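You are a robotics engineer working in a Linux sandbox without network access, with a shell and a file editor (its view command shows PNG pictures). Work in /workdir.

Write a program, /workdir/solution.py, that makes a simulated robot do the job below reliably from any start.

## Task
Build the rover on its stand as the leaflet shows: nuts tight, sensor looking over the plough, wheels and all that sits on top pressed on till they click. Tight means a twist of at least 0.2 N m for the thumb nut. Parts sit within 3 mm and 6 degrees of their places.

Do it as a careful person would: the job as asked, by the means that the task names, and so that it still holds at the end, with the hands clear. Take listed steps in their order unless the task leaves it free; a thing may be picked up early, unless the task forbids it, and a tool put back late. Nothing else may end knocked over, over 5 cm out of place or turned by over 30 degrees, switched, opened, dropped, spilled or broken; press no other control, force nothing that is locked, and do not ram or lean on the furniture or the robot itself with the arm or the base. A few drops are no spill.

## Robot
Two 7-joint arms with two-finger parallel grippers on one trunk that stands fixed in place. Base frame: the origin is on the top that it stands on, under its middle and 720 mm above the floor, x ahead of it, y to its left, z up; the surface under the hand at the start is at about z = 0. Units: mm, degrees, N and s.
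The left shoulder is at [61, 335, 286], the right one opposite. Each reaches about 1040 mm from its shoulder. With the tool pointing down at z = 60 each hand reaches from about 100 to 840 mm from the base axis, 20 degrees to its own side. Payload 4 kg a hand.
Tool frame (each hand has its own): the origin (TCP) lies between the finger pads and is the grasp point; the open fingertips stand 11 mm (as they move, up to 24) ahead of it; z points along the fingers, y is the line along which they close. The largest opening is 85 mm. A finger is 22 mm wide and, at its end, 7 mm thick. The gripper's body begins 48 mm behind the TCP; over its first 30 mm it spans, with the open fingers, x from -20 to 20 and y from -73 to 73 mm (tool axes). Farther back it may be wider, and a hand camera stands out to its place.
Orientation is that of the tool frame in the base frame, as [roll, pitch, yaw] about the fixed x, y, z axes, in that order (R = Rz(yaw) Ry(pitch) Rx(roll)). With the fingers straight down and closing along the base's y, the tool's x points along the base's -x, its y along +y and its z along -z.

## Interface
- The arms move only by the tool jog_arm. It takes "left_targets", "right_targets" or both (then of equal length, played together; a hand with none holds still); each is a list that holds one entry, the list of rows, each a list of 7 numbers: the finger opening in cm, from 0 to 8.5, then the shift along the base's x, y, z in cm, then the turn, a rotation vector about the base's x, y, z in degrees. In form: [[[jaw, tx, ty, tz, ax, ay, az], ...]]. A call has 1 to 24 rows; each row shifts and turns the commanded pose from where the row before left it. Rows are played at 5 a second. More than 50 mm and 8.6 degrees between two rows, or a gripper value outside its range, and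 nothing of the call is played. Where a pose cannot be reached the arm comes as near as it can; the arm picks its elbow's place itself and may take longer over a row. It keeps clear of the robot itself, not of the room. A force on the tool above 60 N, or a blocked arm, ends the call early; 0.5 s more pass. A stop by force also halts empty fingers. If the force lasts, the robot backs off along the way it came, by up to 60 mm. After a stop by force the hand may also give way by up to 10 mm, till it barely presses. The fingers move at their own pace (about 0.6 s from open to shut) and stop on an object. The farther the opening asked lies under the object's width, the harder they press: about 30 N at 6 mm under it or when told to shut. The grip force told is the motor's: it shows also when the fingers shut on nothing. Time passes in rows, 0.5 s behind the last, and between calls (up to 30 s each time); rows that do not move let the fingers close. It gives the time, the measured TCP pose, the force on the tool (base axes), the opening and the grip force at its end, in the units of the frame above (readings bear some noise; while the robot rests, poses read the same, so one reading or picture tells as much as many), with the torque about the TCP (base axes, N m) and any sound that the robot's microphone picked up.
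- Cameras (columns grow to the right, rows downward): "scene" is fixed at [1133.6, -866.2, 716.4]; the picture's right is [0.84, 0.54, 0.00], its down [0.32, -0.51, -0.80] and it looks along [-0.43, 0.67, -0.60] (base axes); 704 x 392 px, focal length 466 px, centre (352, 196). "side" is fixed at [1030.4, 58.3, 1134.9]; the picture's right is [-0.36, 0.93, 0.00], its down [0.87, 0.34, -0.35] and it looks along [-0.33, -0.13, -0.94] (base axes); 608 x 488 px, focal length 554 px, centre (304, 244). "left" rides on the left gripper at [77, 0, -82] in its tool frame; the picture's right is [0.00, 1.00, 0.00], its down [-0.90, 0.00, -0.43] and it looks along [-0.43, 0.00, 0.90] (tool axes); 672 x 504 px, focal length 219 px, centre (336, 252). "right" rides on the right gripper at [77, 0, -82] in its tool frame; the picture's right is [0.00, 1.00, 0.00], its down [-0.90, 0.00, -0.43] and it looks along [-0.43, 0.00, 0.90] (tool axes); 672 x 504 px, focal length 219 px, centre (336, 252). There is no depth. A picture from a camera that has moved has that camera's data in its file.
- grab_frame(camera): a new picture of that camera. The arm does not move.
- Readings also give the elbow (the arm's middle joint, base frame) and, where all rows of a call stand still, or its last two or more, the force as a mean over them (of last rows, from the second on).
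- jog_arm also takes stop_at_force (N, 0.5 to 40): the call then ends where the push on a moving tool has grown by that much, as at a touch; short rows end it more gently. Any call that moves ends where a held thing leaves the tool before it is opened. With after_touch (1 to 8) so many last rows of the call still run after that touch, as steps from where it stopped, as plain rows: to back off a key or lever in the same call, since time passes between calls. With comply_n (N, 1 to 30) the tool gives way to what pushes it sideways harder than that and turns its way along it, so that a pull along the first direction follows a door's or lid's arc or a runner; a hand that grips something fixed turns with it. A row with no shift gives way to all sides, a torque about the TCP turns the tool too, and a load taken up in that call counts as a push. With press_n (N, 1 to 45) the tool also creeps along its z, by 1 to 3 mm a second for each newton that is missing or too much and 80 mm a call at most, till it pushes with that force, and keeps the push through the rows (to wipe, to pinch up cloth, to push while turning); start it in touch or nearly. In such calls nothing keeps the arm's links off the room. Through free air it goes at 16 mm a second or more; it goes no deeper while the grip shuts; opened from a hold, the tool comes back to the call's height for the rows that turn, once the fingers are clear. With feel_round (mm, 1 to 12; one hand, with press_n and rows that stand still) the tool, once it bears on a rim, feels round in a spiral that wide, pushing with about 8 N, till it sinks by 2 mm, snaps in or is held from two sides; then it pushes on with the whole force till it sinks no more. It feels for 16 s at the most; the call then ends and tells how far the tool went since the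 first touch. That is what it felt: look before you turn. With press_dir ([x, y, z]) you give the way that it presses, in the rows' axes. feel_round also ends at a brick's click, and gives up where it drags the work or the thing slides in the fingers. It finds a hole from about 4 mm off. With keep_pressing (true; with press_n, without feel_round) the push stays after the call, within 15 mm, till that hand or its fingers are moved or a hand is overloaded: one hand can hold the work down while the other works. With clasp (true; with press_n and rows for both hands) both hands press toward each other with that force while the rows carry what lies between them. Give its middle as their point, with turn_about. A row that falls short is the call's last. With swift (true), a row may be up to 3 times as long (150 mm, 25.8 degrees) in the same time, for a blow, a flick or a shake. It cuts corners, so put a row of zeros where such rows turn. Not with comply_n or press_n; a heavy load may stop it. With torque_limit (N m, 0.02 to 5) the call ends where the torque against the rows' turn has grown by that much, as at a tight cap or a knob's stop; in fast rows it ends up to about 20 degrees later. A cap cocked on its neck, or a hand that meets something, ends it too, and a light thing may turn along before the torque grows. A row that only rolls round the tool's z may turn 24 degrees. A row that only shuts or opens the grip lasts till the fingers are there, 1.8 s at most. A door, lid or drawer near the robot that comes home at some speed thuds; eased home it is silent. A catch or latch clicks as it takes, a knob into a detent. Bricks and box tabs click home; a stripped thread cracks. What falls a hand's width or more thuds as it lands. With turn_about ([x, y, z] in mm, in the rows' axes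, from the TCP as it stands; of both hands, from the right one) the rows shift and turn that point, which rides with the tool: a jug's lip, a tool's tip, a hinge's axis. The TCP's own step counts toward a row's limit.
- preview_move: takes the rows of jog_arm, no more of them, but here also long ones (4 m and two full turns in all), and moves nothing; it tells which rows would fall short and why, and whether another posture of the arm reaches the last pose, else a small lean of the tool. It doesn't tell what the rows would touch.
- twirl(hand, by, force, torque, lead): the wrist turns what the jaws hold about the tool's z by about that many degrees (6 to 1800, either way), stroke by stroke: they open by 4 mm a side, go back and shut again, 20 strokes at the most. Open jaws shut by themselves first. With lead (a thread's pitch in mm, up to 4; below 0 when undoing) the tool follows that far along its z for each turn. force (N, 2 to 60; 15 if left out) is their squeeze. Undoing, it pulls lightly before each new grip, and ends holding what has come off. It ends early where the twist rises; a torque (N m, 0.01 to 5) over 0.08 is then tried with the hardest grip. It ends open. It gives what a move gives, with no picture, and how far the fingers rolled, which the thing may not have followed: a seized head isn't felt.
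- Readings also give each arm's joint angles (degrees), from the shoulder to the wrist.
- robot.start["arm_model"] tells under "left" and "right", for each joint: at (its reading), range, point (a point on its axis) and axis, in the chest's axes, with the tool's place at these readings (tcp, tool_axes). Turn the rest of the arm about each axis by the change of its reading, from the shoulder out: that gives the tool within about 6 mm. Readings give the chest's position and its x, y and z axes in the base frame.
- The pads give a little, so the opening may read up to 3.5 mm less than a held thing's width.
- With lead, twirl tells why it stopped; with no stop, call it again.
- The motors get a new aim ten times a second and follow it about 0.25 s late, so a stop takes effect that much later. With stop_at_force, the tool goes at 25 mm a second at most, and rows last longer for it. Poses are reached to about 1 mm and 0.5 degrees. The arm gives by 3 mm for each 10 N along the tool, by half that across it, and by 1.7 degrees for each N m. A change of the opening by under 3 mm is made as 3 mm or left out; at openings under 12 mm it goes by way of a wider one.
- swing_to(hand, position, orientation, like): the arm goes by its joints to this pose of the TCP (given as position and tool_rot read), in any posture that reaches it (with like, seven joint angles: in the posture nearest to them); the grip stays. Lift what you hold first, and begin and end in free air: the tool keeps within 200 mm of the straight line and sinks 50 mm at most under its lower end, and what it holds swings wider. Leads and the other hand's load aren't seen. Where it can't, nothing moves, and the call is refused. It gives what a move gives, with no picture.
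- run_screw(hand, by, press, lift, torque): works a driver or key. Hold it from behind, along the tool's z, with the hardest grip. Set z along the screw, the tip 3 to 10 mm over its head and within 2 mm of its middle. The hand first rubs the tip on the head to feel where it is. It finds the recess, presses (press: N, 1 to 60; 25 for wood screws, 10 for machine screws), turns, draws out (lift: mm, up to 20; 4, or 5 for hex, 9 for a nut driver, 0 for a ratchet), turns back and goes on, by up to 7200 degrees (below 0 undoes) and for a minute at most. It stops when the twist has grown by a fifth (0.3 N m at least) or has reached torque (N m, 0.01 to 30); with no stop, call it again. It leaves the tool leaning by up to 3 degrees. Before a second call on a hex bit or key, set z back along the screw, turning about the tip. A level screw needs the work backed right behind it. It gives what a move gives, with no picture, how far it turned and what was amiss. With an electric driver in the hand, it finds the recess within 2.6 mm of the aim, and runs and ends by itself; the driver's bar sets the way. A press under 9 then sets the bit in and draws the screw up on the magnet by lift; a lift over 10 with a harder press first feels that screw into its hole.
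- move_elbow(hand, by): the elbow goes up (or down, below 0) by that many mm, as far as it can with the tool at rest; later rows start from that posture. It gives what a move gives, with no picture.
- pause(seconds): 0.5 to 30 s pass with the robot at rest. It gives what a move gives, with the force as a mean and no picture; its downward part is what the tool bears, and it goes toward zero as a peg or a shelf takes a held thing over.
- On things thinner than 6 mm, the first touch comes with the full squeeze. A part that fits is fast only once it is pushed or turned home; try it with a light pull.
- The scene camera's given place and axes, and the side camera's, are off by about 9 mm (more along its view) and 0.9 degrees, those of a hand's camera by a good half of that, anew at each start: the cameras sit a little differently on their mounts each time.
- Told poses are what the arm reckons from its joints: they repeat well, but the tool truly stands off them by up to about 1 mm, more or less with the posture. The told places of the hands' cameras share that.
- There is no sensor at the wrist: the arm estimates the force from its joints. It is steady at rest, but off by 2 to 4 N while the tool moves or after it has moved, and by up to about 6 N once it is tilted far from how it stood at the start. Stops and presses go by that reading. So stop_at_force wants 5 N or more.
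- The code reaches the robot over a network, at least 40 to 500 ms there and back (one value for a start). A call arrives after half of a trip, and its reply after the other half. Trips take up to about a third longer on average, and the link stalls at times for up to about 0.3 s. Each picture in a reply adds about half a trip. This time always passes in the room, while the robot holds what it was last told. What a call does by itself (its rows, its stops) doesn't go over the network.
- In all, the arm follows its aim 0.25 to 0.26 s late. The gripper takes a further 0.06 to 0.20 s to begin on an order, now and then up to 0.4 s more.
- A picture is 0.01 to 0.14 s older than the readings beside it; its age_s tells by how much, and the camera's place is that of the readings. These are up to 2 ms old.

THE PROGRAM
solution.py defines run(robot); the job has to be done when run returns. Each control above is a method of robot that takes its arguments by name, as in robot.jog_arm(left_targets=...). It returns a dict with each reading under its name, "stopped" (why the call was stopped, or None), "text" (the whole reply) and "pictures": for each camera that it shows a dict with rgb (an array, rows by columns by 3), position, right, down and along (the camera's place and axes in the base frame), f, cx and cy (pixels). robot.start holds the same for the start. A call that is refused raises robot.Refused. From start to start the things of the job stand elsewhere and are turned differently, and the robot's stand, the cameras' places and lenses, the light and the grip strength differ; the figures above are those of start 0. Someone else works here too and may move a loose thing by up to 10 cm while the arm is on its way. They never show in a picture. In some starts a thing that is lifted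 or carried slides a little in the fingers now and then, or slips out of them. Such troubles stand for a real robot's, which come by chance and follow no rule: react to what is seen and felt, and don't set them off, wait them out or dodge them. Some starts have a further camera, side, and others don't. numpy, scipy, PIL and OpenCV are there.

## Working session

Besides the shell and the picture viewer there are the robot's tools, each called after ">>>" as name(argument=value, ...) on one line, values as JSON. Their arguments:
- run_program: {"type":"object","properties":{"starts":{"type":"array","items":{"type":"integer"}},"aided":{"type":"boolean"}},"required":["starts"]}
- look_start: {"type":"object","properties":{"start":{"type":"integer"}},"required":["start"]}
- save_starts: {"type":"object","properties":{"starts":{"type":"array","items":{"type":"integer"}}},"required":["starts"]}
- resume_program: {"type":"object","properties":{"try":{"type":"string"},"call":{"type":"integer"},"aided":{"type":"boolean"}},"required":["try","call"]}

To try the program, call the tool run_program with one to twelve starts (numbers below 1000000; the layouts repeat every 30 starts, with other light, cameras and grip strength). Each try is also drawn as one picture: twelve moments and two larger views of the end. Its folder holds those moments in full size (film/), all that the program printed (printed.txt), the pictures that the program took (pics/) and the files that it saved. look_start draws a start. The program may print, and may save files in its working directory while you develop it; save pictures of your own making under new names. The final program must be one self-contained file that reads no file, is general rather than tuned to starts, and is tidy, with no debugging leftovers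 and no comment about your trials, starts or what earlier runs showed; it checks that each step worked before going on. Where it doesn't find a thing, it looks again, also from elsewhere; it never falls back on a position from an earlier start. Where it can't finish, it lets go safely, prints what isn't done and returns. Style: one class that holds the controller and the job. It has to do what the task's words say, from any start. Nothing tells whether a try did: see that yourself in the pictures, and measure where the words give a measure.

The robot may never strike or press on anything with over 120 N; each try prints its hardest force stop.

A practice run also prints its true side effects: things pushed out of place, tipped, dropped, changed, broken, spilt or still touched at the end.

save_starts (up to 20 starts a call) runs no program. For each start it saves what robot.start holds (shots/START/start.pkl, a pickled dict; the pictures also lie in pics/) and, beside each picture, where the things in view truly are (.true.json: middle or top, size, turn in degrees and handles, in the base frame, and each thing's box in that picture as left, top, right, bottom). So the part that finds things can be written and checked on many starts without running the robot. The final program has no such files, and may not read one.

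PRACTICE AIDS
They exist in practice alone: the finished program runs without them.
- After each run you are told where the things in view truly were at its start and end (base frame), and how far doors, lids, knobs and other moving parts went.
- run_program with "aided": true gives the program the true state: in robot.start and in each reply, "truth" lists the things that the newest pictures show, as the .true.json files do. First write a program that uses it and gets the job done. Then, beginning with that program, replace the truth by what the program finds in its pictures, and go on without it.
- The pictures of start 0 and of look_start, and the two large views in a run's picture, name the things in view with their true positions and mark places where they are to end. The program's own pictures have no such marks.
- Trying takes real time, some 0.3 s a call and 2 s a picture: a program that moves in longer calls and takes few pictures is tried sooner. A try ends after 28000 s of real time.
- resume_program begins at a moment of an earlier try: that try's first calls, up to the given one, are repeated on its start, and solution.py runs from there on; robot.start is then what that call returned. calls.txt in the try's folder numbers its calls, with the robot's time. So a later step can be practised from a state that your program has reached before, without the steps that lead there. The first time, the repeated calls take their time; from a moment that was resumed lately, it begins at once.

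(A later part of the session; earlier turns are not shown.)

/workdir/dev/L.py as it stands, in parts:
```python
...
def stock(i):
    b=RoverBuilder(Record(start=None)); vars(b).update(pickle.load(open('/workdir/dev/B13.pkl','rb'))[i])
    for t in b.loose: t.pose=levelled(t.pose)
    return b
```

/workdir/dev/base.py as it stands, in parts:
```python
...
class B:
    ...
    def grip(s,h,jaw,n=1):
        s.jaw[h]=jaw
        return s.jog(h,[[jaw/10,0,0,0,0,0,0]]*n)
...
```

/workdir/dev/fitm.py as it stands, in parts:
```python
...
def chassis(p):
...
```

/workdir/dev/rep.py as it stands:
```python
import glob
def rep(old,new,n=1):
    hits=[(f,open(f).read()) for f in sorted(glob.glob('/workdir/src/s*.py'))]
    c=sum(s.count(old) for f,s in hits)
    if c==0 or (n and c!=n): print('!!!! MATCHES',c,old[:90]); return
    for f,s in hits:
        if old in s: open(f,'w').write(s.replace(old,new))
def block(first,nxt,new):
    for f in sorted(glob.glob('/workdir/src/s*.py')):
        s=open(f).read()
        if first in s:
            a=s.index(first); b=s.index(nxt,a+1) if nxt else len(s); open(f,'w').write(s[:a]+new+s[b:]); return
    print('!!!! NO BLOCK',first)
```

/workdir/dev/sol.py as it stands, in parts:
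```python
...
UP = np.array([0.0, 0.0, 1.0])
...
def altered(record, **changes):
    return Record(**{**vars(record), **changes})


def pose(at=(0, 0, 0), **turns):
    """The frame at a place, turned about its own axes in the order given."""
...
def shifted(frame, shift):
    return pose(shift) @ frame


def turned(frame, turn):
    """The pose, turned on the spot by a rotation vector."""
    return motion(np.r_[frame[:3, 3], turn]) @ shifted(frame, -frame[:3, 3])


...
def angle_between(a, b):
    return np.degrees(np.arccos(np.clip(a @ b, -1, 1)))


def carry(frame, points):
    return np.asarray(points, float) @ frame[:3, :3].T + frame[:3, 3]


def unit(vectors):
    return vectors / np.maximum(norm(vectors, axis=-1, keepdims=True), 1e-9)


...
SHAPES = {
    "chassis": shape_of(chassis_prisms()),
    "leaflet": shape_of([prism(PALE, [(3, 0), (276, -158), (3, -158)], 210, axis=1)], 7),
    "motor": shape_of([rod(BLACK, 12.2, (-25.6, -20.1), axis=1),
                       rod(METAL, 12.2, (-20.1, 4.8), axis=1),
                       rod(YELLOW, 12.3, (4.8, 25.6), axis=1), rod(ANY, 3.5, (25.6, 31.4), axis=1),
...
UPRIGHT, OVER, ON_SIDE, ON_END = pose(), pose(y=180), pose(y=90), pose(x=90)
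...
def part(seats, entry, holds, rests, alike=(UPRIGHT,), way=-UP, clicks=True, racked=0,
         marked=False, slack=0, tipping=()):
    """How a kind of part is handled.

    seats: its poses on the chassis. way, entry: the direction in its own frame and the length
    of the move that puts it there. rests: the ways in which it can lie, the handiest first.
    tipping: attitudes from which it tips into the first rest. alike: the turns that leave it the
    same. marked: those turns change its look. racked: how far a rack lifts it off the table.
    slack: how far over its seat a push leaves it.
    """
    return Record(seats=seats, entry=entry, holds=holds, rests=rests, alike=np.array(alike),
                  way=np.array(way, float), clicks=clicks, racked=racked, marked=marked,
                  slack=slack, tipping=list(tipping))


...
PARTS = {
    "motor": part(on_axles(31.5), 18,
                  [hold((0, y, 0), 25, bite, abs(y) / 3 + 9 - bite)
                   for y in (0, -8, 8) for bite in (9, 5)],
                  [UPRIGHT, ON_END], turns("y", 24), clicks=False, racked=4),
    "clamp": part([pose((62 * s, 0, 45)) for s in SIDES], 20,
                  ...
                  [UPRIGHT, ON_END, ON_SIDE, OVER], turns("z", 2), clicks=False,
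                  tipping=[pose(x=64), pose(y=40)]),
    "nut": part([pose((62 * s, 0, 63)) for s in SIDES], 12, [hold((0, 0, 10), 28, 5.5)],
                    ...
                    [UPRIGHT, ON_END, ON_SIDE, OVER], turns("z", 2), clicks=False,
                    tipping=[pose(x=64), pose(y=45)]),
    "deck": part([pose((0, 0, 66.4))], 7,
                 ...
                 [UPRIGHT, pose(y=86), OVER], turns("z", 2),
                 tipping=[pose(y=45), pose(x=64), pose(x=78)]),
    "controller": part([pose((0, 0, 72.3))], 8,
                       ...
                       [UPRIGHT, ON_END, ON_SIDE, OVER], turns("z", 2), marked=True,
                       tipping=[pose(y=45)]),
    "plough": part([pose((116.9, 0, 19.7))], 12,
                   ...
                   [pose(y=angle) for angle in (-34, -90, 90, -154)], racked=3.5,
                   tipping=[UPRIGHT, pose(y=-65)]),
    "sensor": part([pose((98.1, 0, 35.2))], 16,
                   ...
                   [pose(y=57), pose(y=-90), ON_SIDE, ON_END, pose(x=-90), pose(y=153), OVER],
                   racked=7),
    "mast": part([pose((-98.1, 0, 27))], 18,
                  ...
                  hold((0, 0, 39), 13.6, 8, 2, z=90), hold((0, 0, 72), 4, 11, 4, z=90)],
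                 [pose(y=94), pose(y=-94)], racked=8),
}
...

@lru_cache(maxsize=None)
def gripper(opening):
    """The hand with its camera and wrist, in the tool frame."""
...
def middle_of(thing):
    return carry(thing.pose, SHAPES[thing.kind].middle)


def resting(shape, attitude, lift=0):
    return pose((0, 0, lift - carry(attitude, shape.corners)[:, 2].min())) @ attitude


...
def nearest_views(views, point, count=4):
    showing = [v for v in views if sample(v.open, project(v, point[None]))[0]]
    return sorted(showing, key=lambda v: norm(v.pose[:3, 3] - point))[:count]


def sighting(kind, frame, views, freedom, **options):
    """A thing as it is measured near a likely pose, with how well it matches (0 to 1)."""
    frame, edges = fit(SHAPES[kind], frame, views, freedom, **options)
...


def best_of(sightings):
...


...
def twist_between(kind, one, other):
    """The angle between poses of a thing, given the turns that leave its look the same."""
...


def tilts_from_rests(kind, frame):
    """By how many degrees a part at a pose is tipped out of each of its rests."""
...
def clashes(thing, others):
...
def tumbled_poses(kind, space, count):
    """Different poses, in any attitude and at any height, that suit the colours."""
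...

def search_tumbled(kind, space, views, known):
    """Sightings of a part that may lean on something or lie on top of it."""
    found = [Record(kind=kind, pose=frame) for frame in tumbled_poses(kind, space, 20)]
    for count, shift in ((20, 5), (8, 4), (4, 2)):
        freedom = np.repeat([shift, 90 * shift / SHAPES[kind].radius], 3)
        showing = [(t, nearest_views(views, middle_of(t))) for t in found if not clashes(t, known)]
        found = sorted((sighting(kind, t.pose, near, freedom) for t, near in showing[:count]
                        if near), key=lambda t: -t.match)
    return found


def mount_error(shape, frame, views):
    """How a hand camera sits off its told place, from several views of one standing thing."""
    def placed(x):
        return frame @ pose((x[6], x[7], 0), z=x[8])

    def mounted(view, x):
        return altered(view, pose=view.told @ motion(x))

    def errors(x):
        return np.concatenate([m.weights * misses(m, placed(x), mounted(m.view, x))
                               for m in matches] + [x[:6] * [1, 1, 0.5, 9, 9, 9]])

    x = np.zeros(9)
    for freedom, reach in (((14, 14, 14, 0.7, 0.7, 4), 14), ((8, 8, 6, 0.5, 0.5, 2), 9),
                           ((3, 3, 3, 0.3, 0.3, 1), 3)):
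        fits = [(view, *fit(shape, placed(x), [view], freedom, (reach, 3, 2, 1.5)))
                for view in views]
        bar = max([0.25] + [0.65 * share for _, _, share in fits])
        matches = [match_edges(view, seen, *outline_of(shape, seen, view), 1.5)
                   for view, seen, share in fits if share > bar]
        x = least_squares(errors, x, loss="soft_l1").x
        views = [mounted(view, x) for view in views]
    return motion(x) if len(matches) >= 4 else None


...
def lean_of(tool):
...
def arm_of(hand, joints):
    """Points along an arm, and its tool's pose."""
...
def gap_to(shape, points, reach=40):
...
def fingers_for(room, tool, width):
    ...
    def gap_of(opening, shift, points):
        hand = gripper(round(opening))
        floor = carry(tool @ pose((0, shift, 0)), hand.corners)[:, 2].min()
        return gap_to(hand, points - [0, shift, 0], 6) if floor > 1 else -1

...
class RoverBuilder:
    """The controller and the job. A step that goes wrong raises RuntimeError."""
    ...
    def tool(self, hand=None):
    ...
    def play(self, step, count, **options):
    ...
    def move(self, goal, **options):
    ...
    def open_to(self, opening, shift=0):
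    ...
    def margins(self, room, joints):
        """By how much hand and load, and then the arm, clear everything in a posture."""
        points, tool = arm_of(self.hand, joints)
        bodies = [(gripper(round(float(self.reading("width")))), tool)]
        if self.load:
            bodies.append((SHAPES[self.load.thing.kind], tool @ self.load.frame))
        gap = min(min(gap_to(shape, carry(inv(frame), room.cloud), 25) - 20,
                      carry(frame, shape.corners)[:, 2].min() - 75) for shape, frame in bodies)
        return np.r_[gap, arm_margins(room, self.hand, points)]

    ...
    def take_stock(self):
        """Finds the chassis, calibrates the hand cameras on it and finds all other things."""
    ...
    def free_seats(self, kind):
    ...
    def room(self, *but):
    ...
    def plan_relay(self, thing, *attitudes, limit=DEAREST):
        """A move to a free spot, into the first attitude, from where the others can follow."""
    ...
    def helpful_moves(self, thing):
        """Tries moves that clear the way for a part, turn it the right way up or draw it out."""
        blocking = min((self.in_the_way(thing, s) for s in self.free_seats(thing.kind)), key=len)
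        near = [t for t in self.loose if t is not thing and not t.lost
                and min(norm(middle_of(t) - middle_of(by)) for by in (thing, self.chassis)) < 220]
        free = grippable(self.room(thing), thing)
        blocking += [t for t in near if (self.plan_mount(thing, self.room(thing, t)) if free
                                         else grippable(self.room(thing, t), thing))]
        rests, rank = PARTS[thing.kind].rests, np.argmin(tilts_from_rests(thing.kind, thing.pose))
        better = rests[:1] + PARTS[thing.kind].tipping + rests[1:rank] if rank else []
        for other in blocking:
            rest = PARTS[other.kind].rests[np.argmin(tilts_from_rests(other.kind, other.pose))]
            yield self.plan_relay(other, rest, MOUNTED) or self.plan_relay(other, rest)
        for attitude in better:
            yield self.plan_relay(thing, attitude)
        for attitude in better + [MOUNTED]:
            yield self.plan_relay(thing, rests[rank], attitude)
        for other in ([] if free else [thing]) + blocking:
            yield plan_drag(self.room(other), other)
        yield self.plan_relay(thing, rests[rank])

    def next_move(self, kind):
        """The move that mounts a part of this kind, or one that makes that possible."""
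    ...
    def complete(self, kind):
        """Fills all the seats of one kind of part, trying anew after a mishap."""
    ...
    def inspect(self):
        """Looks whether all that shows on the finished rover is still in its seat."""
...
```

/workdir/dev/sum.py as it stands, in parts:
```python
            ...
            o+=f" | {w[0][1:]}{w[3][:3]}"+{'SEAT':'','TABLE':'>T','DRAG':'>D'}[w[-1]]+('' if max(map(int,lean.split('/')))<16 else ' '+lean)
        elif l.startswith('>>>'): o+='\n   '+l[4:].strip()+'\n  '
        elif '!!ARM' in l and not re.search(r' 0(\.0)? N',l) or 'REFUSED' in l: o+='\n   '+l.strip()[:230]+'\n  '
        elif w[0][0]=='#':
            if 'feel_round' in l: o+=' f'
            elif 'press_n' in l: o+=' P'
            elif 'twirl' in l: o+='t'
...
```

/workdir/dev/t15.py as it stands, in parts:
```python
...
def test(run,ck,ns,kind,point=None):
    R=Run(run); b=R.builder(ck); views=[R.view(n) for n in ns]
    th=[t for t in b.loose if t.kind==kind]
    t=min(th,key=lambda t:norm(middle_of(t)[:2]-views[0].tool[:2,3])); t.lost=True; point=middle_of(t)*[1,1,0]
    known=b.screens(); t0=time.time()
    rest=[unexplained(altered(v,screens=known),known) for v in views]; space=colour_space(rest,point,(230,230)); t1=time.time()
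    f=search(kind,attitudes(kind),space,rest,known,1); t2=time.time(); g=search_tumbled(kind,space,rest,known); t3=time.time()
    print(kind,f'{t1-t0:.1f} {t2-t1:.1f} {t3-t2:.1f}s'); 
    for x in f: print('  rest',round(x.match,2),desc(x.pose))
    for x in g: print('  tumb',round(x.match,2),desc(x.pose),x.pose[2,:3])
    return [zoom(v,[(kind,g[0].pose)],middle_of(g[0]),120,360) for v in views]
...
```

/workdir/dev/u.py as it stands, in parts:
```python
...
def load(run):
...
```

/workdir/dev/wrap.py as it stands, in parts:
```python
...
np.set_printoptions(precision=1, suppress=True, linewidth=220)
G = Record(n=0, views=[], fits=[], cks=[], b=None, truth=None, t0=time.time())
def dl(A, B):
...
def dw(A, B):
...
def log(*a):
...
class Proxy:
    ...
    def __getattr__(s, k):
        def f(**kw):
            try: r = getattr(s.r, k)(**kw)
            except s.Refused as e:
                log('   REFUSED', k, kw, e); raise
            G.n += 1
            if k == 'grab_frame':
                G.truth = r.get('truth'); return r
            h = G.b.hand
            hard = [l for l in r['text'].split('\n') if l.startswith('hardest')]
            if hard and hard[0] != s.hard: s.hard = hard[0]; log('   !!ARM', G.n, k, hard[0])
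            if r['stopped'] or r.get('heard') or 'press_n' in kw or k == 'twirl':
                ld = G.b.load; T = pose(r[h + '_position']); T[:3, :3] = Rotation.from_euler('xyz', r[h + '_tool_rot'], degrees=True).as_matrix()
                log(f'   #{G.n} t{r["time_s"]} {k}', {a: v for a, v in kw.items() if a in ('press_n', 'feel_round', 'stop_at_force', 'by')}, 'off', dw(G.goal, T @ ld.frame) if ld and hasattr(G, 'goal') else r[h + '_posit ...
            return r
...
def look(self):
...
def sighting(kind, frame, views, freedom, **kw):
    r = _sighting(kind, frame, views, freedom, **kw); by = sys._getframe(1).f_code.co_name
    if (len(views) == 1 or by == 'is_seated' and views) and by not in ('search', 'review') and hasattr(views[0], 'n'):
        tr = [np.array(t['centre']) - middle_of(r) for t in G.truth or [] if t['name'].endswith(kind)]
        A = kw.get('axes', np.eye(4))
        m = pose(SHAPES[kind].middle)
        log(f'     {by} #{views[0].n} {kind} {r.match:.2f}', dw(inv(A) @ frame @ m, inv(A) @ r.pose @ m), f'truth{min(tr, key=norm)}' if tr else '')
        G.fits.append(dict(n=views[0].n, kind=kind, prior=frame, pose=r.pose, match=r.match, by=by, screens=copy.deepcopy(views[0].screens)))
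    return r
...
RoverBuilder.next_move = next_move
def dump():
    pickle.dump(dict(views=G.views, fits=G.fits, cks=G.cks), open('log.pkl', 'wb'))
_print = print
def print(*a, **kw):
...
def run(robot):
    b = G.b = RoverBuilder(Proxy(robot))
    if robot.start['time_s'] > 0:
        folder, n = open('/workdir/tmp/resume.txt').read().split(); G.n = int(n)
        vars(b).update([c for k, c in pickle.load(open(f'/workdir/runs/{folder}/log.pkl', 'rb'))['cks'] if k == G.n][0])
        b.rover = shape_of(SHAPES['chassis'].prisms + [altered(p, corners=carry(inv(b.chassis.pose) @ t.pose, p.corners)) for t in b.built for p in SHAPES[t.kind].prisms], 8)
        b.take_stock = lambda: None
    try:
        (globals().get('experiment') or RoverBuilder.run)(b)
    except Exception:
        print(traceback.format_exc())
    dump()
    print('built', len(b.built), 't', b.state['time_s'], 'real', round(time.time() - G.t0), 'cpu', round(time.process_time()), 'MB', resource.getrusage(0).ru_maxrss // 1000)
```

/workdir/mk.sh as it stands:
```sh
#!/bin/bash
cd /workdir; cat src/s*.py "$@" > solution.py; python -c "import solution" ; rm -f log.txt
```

View /workdir/tmp/a.jpg

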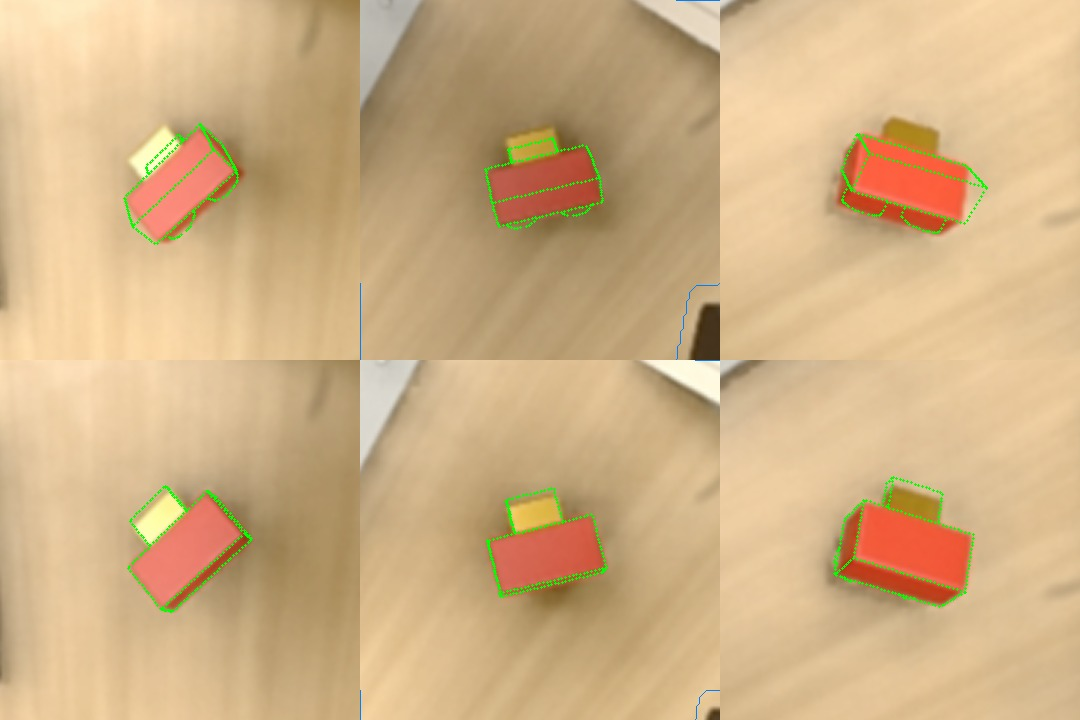

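```bash
cd /workdir/dev; cat > ed4.py <<'E'
from rep import *
block('def search_tumbled(','def mount_error','''def search_tumbled(kind, space, views, known):
    """Sightings of a part that may lean on something or lie on top of it, the best first."""
    def same(one, other):
        return norm((one - other) @ middle[:, 3]) < 8 and twist_between(kind, one, other) < 16

    def sightings(frames, shift):
        freedom = np.repeat([shift, 90 * shift / shape.radius], 3)
        for frame in frames:
            showing = nearest_views(views, carry(frame, shape.middle))
            seen = showing and sighting(kind, frame, showing, freedom)
            if seen and lowest(shape, seen.pose) > -4 and not clashes(seen, known):
                yield seen

    shape, middle = SHAPES[kind], pose(SHAPES[kind].middle)
    tried = tumbled_poses(kind, space, 20)
    found = list(sightings(tried, 5))
    for _ in range(3 if found else 0):
        found.sort(key=lambda t: -t.match)
        found += sightings([t.pose for t in found[:5]], 3)
        start, count = best_of(found).pose @ middle, len(tried)
        for axis, angle in product("xyz", (180, 90, -90, 40, -40, 135, -135)):
            frame = start @ pose(**{axis: angle}) @ inv(middle)
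            if not any(same(frame, other) for other in tried):
                tried.append(shifted(frame, max(0, -lowest(shape, frame)) * UP))
        found += sightings(tried[count:], 5)
    return sorted(found, key=lambda t: -t.match)


''')
rep('''def resting(shape, attitude, lift=0):
    return pose((0, 0, lift - carry(attitude, shape.corners)[:, 2].min())) @ attitude
''','''def lowest(shape, frame):
    return carry(frame, shape.corners)[:, 2].min()


def resting(shape, attitude, lift=0):
    return shifted(attitude, (lift - lowest(shape, attitude)) * UP)
''')
rep('floor = carry(tool @ pose((0, shift, 0)), hand.corners)[:, 2].min()','floor = lowest(hand, tool @ pose((0, shift, 0)))')
rep('carry(frame, shape.corners)[:, 2].min() - 75)','lowest(shape, frame) - 75)')
E
python ed4.py; sed -i 's/for x in g:/for x in g[:1]:/; s/^sheet.*/sheet(test("015_start10",663,[659,661,663],"sensor")+test("014_start7",331,[338,340,342],"wheel"),3)/; /^print(\[v/d' t15.py; python t15.py; timeout 560 python t11.py
```

```text
sensor 0.2 1.6 3.7s
  rest 0.62 [424.2 125.    2. ] [  0.2  57.4 134.9]
  tumb 0.63 [424.4 124.9   2.4] [  0.4  57.9 135.3] [-0.85  0.    0.53]
wheel 0.2 5.2 5.0s
  rest 0.29 [ 649.2 -431.    28.6] [  0.    0.  -89.7]
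  tumb 0.74 [ 561.1 -241.8   33.6] [ 65.7 -26.  135.5] [0.44 0.82 0.37]
1: | mot l4 r7 r11 r12/12 | cla r4 r4 | nut r0 r1 | whe l6 r6 r7 r9 | bat SKEW30 r35/24 | dec r3 | con SKEW15 l21/24 | plo r12/12 | sen RELAY-sen-l28/33 r18/17 | mas r1 19s
0: | mot r2 r3 l4 r16/12 | cla r4 r6 | nut r0 r1 | whe r6 r6 r8 r10 | bat r7 | dec r3 | con r18/24 | plo RELAY-plo-l40/34 r29/24 | sen NONE[851.  71.] | mas l2 31s
2: | mot r2 r3 l4 r15/12 | cla r4 r6 | nut r0 RELAY-nut-r7/24 r1 | whe r5 r6 l6 RELAY-sen-r33/57 r10 | bat r16/12 | dec r3 | con l13/24 | plo r23/24 | sen r14/10 | mas l2 23s
3: | mot l4 r7 r8 r10 | cla r4 l18/24 | nut r0 r1 | whe r6 l6 r6 RELAY-bat-r12/12 r6 | bat r9/12 | dec r4 | con r19/24 | plo r11/12 | sen r2 | mas l3 23s
4: | mot l3 l3 r8 l23/12 | cla l3 l4 | nut l2 RELAY-nut-r1 l1 | whe l5 r5 l6 l6 | bat l12/12 | dec l3 | con l9/12 | plo l12 | sen NONE[799. 252.] | mas l3 20s
5: | mot r2 r3 l4 r22/24 | cla r4 RELAY-cla-l6/12 r4 | nut r0 r0 | whe l6 r8 r9 r15 | bat r11/12 | dec r4 | con l14/24 | plo r30/22 | sen RELAY-sen-l36/45 r18/17 | mas l2 22s
6: | mot r4 r7 r10 r23 | cla r4 r21/24 | nut r1 RELAY-nut-l1 r1 | whe r5 r6 r9 RELAY-con-l4 r14 | bat r8 | dec r3 | con r4/12 | plo r12/12 | sen r3 | mas r1 26s
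7: | mot l3 r3 r4 l9/12 | cla r4 r9/12 | nut r1 RELAY-nut-r8/24 r1 | whe r5 r5 r6 RELAY-plo-r32/34 l6 | bat r7 | dec r4 | con l6/12 | plo r19/12 | sen l14/24 | mas l1 25s
8: | mot r3 r3 l3 r5 | cla r4 l13/12 | nut r0 RELAY-nut-r3/12 r0 | whe l6 r6 r6 r9 | bat r9 | dec r13 | con l7/12 | plo r13/12 | sen NONE[760. 110.] | mas l1 18s
10: | mot r3 r3 l4 r20/12 | cla r4 SKEW42 r50/33 | nut r0 r1 | whe r6 l6 r6 r10 | bat SKEW30 r33/24 | dec r4 | con l17/24 | plo r27/12 | sen RELAY-sen-l23/33 r14/10 | mas l2 24s
9: | mot l4 r7 r11 r12/12 | cla r4 SKEW15 l36/33 | nut r0 r2 | whe r6 r6 r6 DRAG RELAY-sen-r0 RELAY-sen-r29/33 r8 | bat r7 | dec r4 | con l22/24 | plo r34/12 | sen r18/17 | mas l3 56s
11: | mot r2 r2 l4 r22/12 | cla RELAY-cla-l21/33 r4 DRAG RELAY-cla-r8/24 r8/12 | nut r1 RELAY-nut-l12/33 r1 | whe l6 r6 r6 r9 | bat r17/24 | dec r7/12 | con l15/24 | plo r38/24 | sen RELAY-sen-l26/45 r16/10 | mas l2 33s
```

View /workdir/tmp/a.jpg

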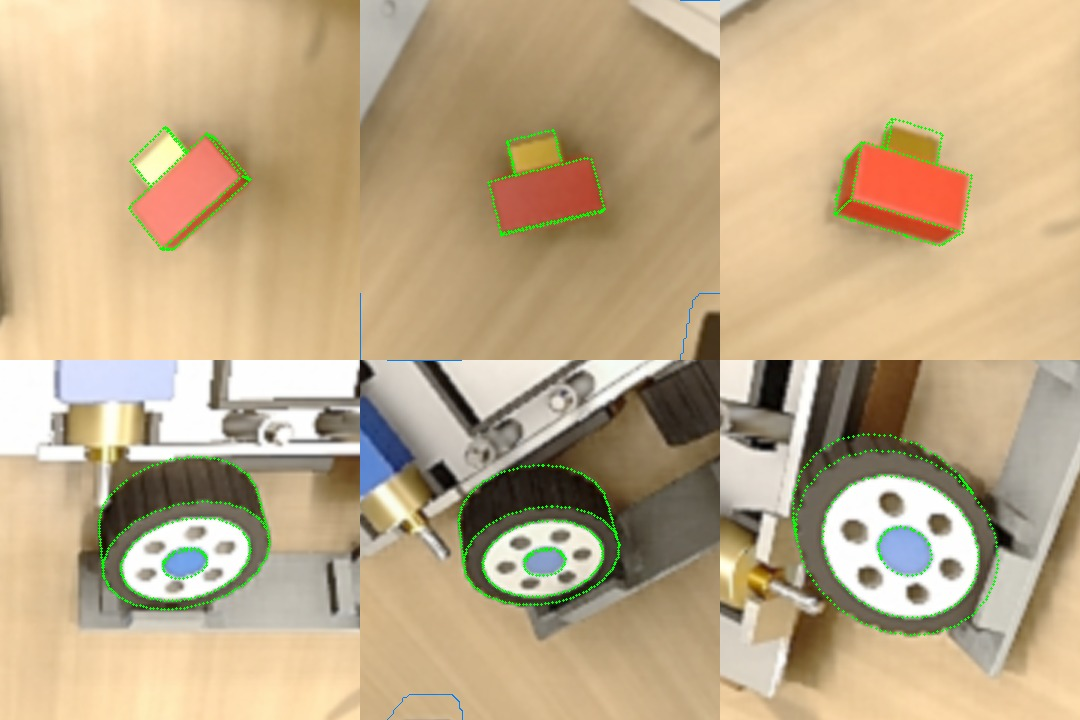

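```bash
cd /workdir/dev; cat > ed5.py <<'E'
from rep import *
rep('''                   racked=7),''','''                   racked=7, tipping=[pose(y=33), pose(y=10)]),''')
rep('''        rests, rank = PARTS[thing.kind].rests, np.argmin(tilts_from_rests(thing.kind, thing.pose))
        better = rests[:1] + PARTS[thing.kind].tipping + rests[1:rank] if rank else []
''','''        rests, tilts = PARTS[thing.kind].rests, tilts_from_rests(thing.kind, thing.pose)
        rank = np.argmin(tilts)
        better = rests[:1] + PARTS[thing.kind].tipping + rests[1:rank] if tilts[0] > 10 else []
''')
E
python ed5.py; cat > t16.py <<'E'
from L import *
from multiprocessing import Pool
def staged(i,kind):
    b=stock(i); built=[]
    for k in PARTS:
        ts=[t for t in b.loose if t.kind==k]
        for t,s in list(zip(ts,PARTS[k].seats))[(1 if k==kind else 0):]:
            b.loose=[u for u in b.loose if u is not t]; built.append(altered(t,pose=b.chassis.pose@s,seat=s))
        if k==kind: break
    b.built=built; return b,ts[0]
def chain(b,kind):
    o=''
    for n in range(6):
        try: p=b.next_move(kind)
        except RuntimeError: return o+' NONE'
        t=p.thing; l=f"{p.hand[0]}{p.cost:.0f}:{lean_of(t.pose@p.grip.aim):.0f}/{lean_of(p.goal@p.grip.aim):.0f}"
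        if not p.grip.width: o+=' DRAG'; t.pose=p.goal; continue
        if p.seat is not None: return o+' S'+l
        tl=tilts_from_rests(t.kind,p.goal); t.pose=p.goal
        if min(tl)>3:
            up=p.goal[2,:3]; ups=(PARTS[t.kind].rests[0]@PARTS[t.kind].alike)[:,2,:3]; u=p.goal[:3,:3]@ups[(ups@up).argmax()]
            t.pose=resting(SHAPES[t.kind],turned(p.goal,angle_between(u,UP)*unit(np.cross(u,UP))))
        o+=f" {'' if t.kind==kind else t.kind[:3]}{'T' if min(tl)>3 else 'R'+str(np.argmin(tl))}{l}"
    return o+' LOOP'
def one(a):
    kind,r,seed=a; rng=np.random.default_rng(seed*1000+r*37+len(kind)); i=rng.integers(12); b,t=staged(i,kind); sh=SHAPES[kind]; room=b.room(t); t0=time.time()
    while True:
        f=resting(sh,pose((rng.uniform(420,820),b.chassis.pose[1,3]+rng.uniform(-420,420),0),z=rng.uniform(0,360))@PARTS[kind].rests[r])
        if gap_to(sh,carry(inv(f),room.cloud))>3: break
    t.pose=f; o=chain(b,kind)
    return f"{kind[:3]}{r} L{i} {f[:2,3].round().astype(int)}{o} {time.time()-t0:.0f}s"
if __name__=='__main__':
    ks=sys.argv[2:] or PARTS
    for o in Pool(2).imap(one,[(k,r,int(sys.argv[1])) for k in ks for r in range(len(PARTS[k].rests))]): print(o,flush=True)
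E
timeout 570 python t16.py 0
```

```text
mot0 L8 [ 438 -530] Sr4:0/0 0s
mot1 L1 [ 734 -512] R0r22:61/29 Sr3:0/0 15s
cla0 L8 [ 438 -530] Sr4:0/0 0s
cla1 L1 [ 734 -512] R0r38:54/46 Sr4:0/0 3s
cla2 L1 [ 455 -514] Tr27:47/49 Sr4:0/0 4s
cla3 L2 [771 235] R1l23:40/50 R0r35:54/39 Sr6:12/12 18s
nut0 L9 [ 458 -256] Sr0:0/0 0s
nut1 L6 [697 121] R0l14:12/49 Sr1:0/0 1s
nut2 L0 [ 640 -365] R1r8:33/20 R0l15:12/49 Sr4:0/0 7s
nut3 L1 [663 -78] R3r21:0/0 R2l20:61/29 R1l9:24/29 R0l6:24/13 Sr0:0/0 64s
whe0 L8 [ 743 -138] Sr16:12/19 0s
whe1 L1 [ 734 -512] R0r24:40/52 Sr6:0/0 6s
whe2 L1 [ 455 -514] R0r24:54/36 Sr6:0/0 7s
bat0 L11 [ 816 -389] Sr12:12/12 0s
bat1 L8 [555  -1] R0l25:47/43 Sr7:0/0 7s
bat2 L0 [ 459 -336] Tr27:40/55 Sl16:12/12 3s
bat3 L4 [795  13] Tr29:61/55 Sl7:0/0 10s
dec0 L8 [ 781 -170] Sr13:12/12 0s
dec1 L7 [ 760 -276] DRAG Tr20:4/45 Sr4:0/0 4s
dec2 L8 [ 786 -136] R2r36:24/24 Tr28:61/55 Sr3:0/0 76s
con0 L9 [ 625 -505] Sr3:0/0 0s
con1 L1 [ 807 -350] R1r24:24/24 R0r20:54/36 Sr2:0/0 18s
con2 L7 [780  59] Tr27:33/54 Sl6:12/12 3s
con3 L3 [ 575 -440] R1r18:40/50 Tl33:47/59 Sr3:0/0 20s
plo0 L5 [441 144] R0r47:34/34 Sr30:41/24 10s
plo1 L6 [ 438 -654] Tr14:0/25 DRAG R0l33:34/34 Sr20:34/0 15s
plo2 L10 [ 427 -539] Tr28:47/43 Sr31:36/12 10s
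plo3 L1 [ 483 -112] NONE 9s
sen0 L5 [815 -38] DRAG Sr19:40/17 1s
sen1 L6 [ 438 -654] R1r23:0/0 Tl22:54/46 R0l21:0/0 Sr20:40/17 14s
sen2 L10 [ 427 -539] R0r20:33/0 Sr14:47/10 1s
sen3 L1 [ 483 -112] DRAG Tl28:54/47 R0r17:0/0 Sr16:47/10 7s
sen4 L3 [ 684 -448] Tr27:54/47 R0l15:0/0 Sr14:47/10 2s
sen5 L1 [ 737 -535] R0r35:54/42 Sr15:47/10 1s
sen6 L7 [ 720 -303] R3r21:40/50 Tl25:33/58 R0l17:0/0 Sr16:47/10 9s
mas0 L8 [625 249] R0l38:0/0 Sl35:61/33 3s
mas1 L7 [ 760 -276] R1r7:24/24 R1l3:12/12 R1l3:12/12 R1l3:12/12 R1l3:12/12 R1l3:12/12 LOOP 59s
```

```bash
cd /workdir/dev; cat > ed6.py <<'E'
from rep import *
rep('marked=False, slack=0, tipping=()):','marked=False, slack=0, tipping=None):')
rep('tipping=list(tipping))','tipping=tipping or {})')
rep('''    tipping: attitudes from which it tips into the first rest. alike: the turns that leave it the
    same. marked: those turns change its look. racked: how far a rack lifts it off the table.
    slack: how far over its seat a push leaves it.''','''    tipping: by a rest's number, attitudes from which it tips into that. alike: the turns that
    leave it the same. marked: those turns change its look. racked: how far a rack lifts it off
    the table. slack: how far over its seat a push leaves it.''')
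rep('tipping=[pose(x=64), pose(y=40)]','tipping={0: [pose(y=40), pose(x=64)]}')
rep('tipping=[pose(x=64), pose(y=45)]','tipping={0: [pose(y=45), pose(x=64)]}')
rep('tipping=[pose(y=45), pose(x=64), pose(x=78)]','tipping={0: [pose(y=45), pose(x=64), pose(x=78)]}')
rep('tipping=[pose(y=45)]','tipping={0: [pose(y=45)]}')
rep('tipping=[UPRIGHT, pose(y=-65)]','tipping={0: [UPRIGHT, pose(y=-65)], 2: [pose(y=145)]}')
rep('tipping=[pose(y=33), pose(y=10)]','tipping={0: [pose(y=33), pose(y=10)]}')
rep('pose(y=-94)], racked=8)','pose(y=-94)], racked=8, tipping={0: [pose(y=20), pose(y=10)]})')
rep('''        rests, tilts = PARTS[thing.kind].rests, tilts_from_rests(thing.kind, thing.pose)
        rank = np.argmin(tilts)
        better = rests[:1] + PARTS[thing.kind].tipping + rests[1:rank] if tilts[0] > 10 else []
        for other in blocking:
            rest = PARTS[other.kind].rests[np.argmin(tilts_from_rests(other.kind, other.pose))]
''','''        traits, tilts = PARTS[thing.kind], tilts_from_rests(thing.kind, thing.pose)
        better = [attitude for rank in range(np.argmin(tilts) + (min(tilts) > 10))
                  for attitude in [traits.rests[rank]] + traits.tipping.get(rank, [])]
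        for other in blocking:
            rest = nearest_rest(other)
''')
rep('rests[rank], attitude)','nearest_rest(thing), attitude)')
rep('self.plan_relay(thing, rests[rank])','self.plan_relay(thing, nearest_rest(thing))')
rep('''@lru_cache(maxsize=None)
def attitudes''','''def nearest_rest(thing):
    return PARTS[thing.kind].rests[np.argmin(tilts_from_rests(thing.kind, thing.pose))]


@lru_cache(maxsize=None)
def attitudes''')
s=open('wrap.py').read()
s=s.replace("""            if r['stopped'] or r.get('heard') or 'press_n' in kw""","""            if sys._getframe(3).f_code.co_name == 'push_home':
                ld = G.b.load; T = pose(r[h + '_position']); T[:3, :3] = Rotation.from_euler('xyz', r[h + '_tool_rot'], degrees=True).as_matrix()
                log(f'   push #{G.n}', dw(ld.goal, T @ ld.frame), r[h + '_force'], r['stopped'] or '', r.get('heard') or '')
            elif r['stopped'] or r.get('heard') or 'press_n' in kw""")
s=s.replace("by not in ('search', 'review')","by not in ('search', 'spot', 'sightings')")
s=s.replace("""def dump():""","""_review = RoverBuilder.review
def review(self, views, middle, reach, trusted):
    G.reviews.append(dict(ns=[v.n for v in views], middle=middle, reach=reach, trusted=trusted, truth=G.truth, b=copy.deepcopy({k: v for k, v in vars(self).items() if k not in ('robot', 'state', 'rover')})))
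    old = [(t, t.lost) for t in self.loose]; t0 = time.process_time()
    _review(self, views, middle, reach, trusted); o = ''
    for t in self.loose:
        if all(t is not u or l != t.lost for u, l in old):
            tr = [np.array(x['centre']) - middle_of(t) for x in G.truth or [] if x['name'].endswith(t.kind)]; tl = tilts_from_rests(t.kind, t.pose)
            o += f' {t.kind}{"?" if t.lost else ""} {t.match:.2f} {middle_of(t).round().astype(int)} r{np.argmin(tl)}+{min(tl):.0f}' + (f' err{min(map(norm, tr)):.0f}' if tr else '')
    G.reviews[-1]['after'] = copy.deepcopy([t for t in self.loose if all(t is not u for u, l in old)])
    log(f'   review #{G.n} R{len(G.reviews) - 1} v{len(views)} {time.process_time() - t0:.0f}s:{o}')
RoverBuilder.review = review
def dump():""").replace("cks=G.cks), open","cks=G.cks, reviews=G.reviews), open").replace("G = Record(n=0,","G = Record(n=0, reviews=[],")
s=s.replace("""open {p.take.opening:.0f}/{p.put.opening:.0f} {"SEAT\"""","""open {p.take.opening:.0f}/{p.put.opening:.0f} r{np.argmin(tilts_from_rests(p.thing.kind, p.goal))}+{min(tilts_from_rests(p.thing.kind, p.goal)):.0f} {"SEAT\"""")
open('wrap.py','w').write(s)
s=open('sum.py').read()
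s=s.replace("""        elif w[0][0]=='#':""","""        elif w[0]=='push': o+='.'+('*' if 'snap' in l else '')
        elif w[0]=='review': o+=' {'+' '.join(w[2:4]+w[5:])+'}'
        elif w[0][0]=='#':""").replace("""or 'REFUSED' in l: o+='\\n   '+l.strip()[:230]+'\\n  '""",""": o+='\\n   '+l.strip()[:230]+'\\n  '
        elif 'REFUSED' in l: o+=' REF'""").replace("o+='\\n   '+l[4:].strip()+'\\n  '","o+='\\n  '+l[4:].strip().replace('Trying again: the ','').replace(' out of the fingers','')")
open('sum.py','w').write(s)
E
python ed6.py; cat > drop.py <<'E'
# ---- test: let things fall
_swing = RoverBuilder.swing
RNG = np.random.default_rng()
TODROP = {k: RNG.integers(len(PARTS[k].seats)) for k in PARTS if RNG.random() < float(open('/workdir/tmp/pdrop.txt').read())}
def swing(self, route):
    if self.load and self.load.thing.kind in TODROP:
        k = self.load.thing.kind; TODROP[k] -= 1
        if TODROP[k] == -1:
            f = RNG.uniform(-0.35, 1.1); n = int(np.clip(f, 0, 1) * (len(route.path) - 1)); step = np.zeros(6)
            if n > 1:
                T = arm_of(self.hand, route.path[n])[1]
                if f < 0.85: step[:2] = unit((route.ends[1] - T)[:2, 3]) * RNG.uniform(0.5, 2.5)
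                _swing(self, Record(ends=[route.ends[0], T], path=route.path[:n + 1]))
            else: self.move(shifted(self.tool(), -RNG.uniform(0, 45) * UP))
            print(f'DROP {k} f{f:.2f} z{lowest(SHAPES[k], self.tool() @ self.load.frame):.0f}')
            self.opening = min(85., self.load.width + 14); self.play(step, 3); self.open_to(0); self.play(np.zeros(6), 2)
    _swing(self, route)
RoverBuilder.swing = swing
SPARE_MOVES = 8
def build(self):
    self.take_stock(); skip = False
    for kind in PARTS:
        if self.free_seats(kind) and not (skip and kind in ('clamp', 'nut', 'wheel', 'controller')):
            try: self.complete(kind); skip = False
            except RuntimeError as e:
                print('FAILED', e); skip = True
                for t in self.loose: t.lost = False
    self.inspect()
RoverBuilder.build = build
E
echo 0.5 > ../tmp/pdrop.txt; timeout 400 python t16.py 0 plough mast; cd ..; ./mk.sh dev/wrap.py dev/drop.py
```

```text
plo0 L5 [441 144] R0r47:34/34 Sr30:41/24 10s
plo1 L6 [ 438 -654] Tr14:0/25 DRAG R0l33:34/34 Sr20:34/0 15s
plo2 L10 [ 427 -539] Tr28:47/43 Sr31:36/12 10s
plo3 L1 [ 483 -112] NONE 11s
mas0 L8 [625 249] R0l38:0/0 Sl35:61/33 4s
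mas1 L7 [ 760 -276] R1r39:12/12 Tr31:54/60 Sr43:54/40 12s
```

```bash
cd /workdir; sed -i "s/^        b.take_stock = lambda: None/        b.take_stock = lambda: None\n        for t in b.built: t.fast = PARTS[t.kind].clicks or t.kind == 'nut'/" dev/wrap.py; ./mk.sh dev/wrap.py dev/drop.py; echo "015_start13 381" > tmp/resume.txt
```

```text
(no output)
```

>>> resume_program(try="015_start13", call=381, aided=true)

```text
start 13: the program crashed; ended at 1034 s after 0 calls; force stops 0; side effects: none; picture: runs/016_start13/film.png
truly, at the start (base frame, mm): drive motor middle [742.0, -424.0, 16.0], turned -81.0 degrees; drive motor middle [683.0, -433.0, 16.0], turned -81.0 degrees; motor clamp middle [612.0, -429.0, 9.0], turned -82.0 degrees; drive motor middle [779.0, 101.0, 16.0], turned -82.0 degrees; drive motor middle [720.0, 93.0, 16.0], turned -82.0 degrees; motor clamp middle [783.0, 274.0, 9.0], turned -59.0 degrees; rover battery middle [824.0, -334.0, 13.0], turned -71.0 degrees; thumb nut middle [662.0, -592.0, 8.0], turned 41.0 degrees; thumb nut middle [595.0, 260.0, 8.0], turned 95.0 degrees; rover wheel middle [705.0, -319.0, 33.0], turned 67.0 degrees; rover wheel middle [733.0, 15.0, 33.0], turned 90.0 degrees; rover wheel middle [618.0, -282.0, 33.0], turned 67.0 degrees; rover wheel middle [639.0, 15.0, 33.0], turned 90.0 degrees; deck middle [507.0, -505.0, 8.0], turned -60.0 degrees; controller middle [759.0, -57.0, 12.0], turned -97.0 degrees; plough middle [536.0, 45.0, 17.0], turned 65.0 degrees
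truly, at the end (base frame, mm): drive motor middle [578.0, -191.0, 42.0], turned 164.0 degrees; drive motor middle [702.0, -192.0, 42.0], turned 84.0 degrees; motor clamp middle [579.0, -150.0, 54.0], turned -91.0 degrees; drive motor middle [703.0, -109.0, 42.0], turned 179.0 degrees; drive motor middle [579.0, -108.0, 42.0], turned 17.0 degrees; motor clamp middle [702.0, -150.0, 54.0], turned -90.0 degrees; rover battery middle [824.0, -334.0, 13.0], turned -71.0 degrees; thumb nut middle [703.0, -150.0, 70.0], turned 8.0 degrees; thumb nut middle [579.0, -149.0, 70.0], turned -22.0 degrees; rover wheel middle [702.0, -224.0, 42.0], turned 8.0 degrees; rover wheel middle [733.0, 15.0, 33.0], turned 90.0 degrees; rover wheel middle [578.0, -224.0, 42.0], turned -1.0 degrees; rover wheel middle [639.0, 15.0, 33.0], turned 90.0 degrees; deck middle [507.0, -505.0, 8.0], turned -60.0 degrees; controller middle [759.0, -57.0, 12.0], turned -97.0 degrees; plough middle [536.0, 45.0, 17.0], turned 65.0 degrees
Traceback (most recent call last):
  File "solution.py", line 1879, in run
    (globals().get('experiment') or RoverBuilder.run)(b)
    ~~~~~~~~~~~~~~~~~~~~~~~~~~~~~~~~~~~~~~~~~~~~~~~~~^^^
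  File "solution.py", line 1778, in run
    stage()
    ~~~~~^^
  File "solution.py", line 1907, in build
    try: self.complete(kind); skip = False
         ~~~~~~~~~~~~~^^^^^^
  File "solution.py", line 1744, in complete
    self.carry_out(self.next_move(kind))
                   ~~~~~~~~~~~~~~^^^^^^
  File "solution.py", line 1847, in next_move
    dump()
    ~~~~^^
  File "solution.py", line 1865, in dump
    pickle.dump(dict(views=G.views, fits=G.fits, cks=G.cks, reviews=G.reviews), open('log.pkl', 'wb'))
    ~~~~~~~~~~~^^^^^^^^^^^^^^^^^^^^^^^^^^^^^^^^^^^^^^^^^^^^^^^^^^^^^^^^^^^^^^^^^^^^^^^^^^^^^^^^^^^^^^^
AttributeError: Can't get local object 'run.<locals>.<lambda>'

Traceback (most recent call last):
  File "solution.py", line 1882, in run
    dump()
    ~~~~^^
  File "solution.py", line 1865, in dump
    pickle.dump(dict(views=G.views, fits=G.fits, cks=G.cks, reviews=G.reviews), open('log.pkl', 'wb'))
    ~~~~~~~~~~~^^^^^^^^^^^^^^^^^^^^^^^^^^^^^^^^^^^^^^^^^^^^^^^^^^^^^^^^^^^^^^^^^^^^^^^^^^^^^^^^^^^^^^^
AttributeError: Can't get local object 'run.<locals>.<lambda>'
```

```bash
cd /workdir; sed -i "s/b.take_stock = lambda: None/RoverBuilder.take_stock = lambda self: None/" dev/wrap.py; ./mk.sh dev/wrap.py dev/drop.py
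```

```text
(no output)
```

>>> resume_program(try="015_start13", call=381, aided=true)

```text
start 13: the program ran to its end; ended at 1920 s after 364 calls; force stops 0; side effects: none; picture: runs/017_start13/film.png
truly, at the start (base frame, mm): drive motor middle [742.0, -424.0, 16.0], turned -81.0 degrees; drive motor middle [683.0, -433.0, 16.0], turned -81.0 degrees; motor clamp middle [612.0, -429.0, 9.0], turned -82.0 degrees; drive motor middle [779.0, 101.0, 16.0], turned -82.0 degrees; drive motor middle [720.0, 93.0, 16.0], turned -82.0 degrees; motor clamp middle [783.0, 274.0, 9.0], turned -59.0 degrees; rover battery middle [824.0, -334.0, 13.0], turned -71.0 degrees; thumb nut middle [662.0, -592.0, 8.0], turned 41.0 degrees; thumb nut middle [595.0, 260.0, 8.0], turned 95.0 degrees; rover wheel middle [705.0, -319.0, 33.0], turned 67.0 degrees; rover wheel middle [733.0, 15.0, 33.0], turned 90.0 degrees; rover wheel middle [618.0, -282.0, 33.0], turned 67.0 degrees; rover wheel middle [639.0, 15.0, 33.0], turned 90.0 degrees; deck middle [507.0, -505.0, 8.0], turned -60.0 degrees; controller middle [759.0, -57.0, 12.0], turned -97.0 degrees; plough middle [536.0, 45.0, 17.0], turned 65.0 degrees
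truly, at the end (base frame, mm): drive motor middle [579.0, -192.0, 42.0], turned 147.0 degrees; drive motor middle [703.0, -192.0, 42.0], turned 85.0 degrees; motor clamp middle [579.0, -150.0, 54.0], turned -90.0 degrees; drive motor middle [703.0, -109.0, 42.0], turned -180.0 degrees; drive motor middle [580.0, -109.0, 42.0], turned 26.0 degrees; motor clamp middle [703.0, -150.0, 54.0], turned -90.0 degrees; rover battery middle [642.0, -149.0, 43.0], turned -90.0 degrees; thumb nut middle [703.0, -150.0, 70.0], turned 9.0 degrees; thumb nut middle [579.0, -150.0, 70.0], turned -22.0 degrees; rover wheel middle [703.0, -224.0, 42.0], turned 8.0 degrees; rover wheel middle [580.0, -76.0, 42.0], turned 180.0 degrees; rover wheel middle [579.0, -224.0, 42.0], turned -1.0 degrees; rover wheel middle [703.0, -76.0, 42.0], turned -1.0 degrees; deck middle [641.0, -150.0, 74.0], turned -90.0 degrees; controller middle [641.0, -150.0, 84.0], turned -90.0 degrees; plough middle [872.0, -149.0, 14.0], turned 90.0 degrees
Trying again: the controller isn't where it was.
DROP plough f0.89 z131
Trying again: the plough slipped out of the fingers.
Trying again: no plough is within reach.
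Trying again: no plough is within reach.
Trying again: no plough is within reach.
Trying again: no plough is within reach.
Trying again: no plough is within reach.
Trying again: no plough is within reach.
Trying again: no plough is within reach.
Trying again: no plough is within reach.
FAILED the plough couldn't be mounted
Not mounted: 1 x plough.
built 17 t 1919.4 real 801 cpu 153 MB 356
```

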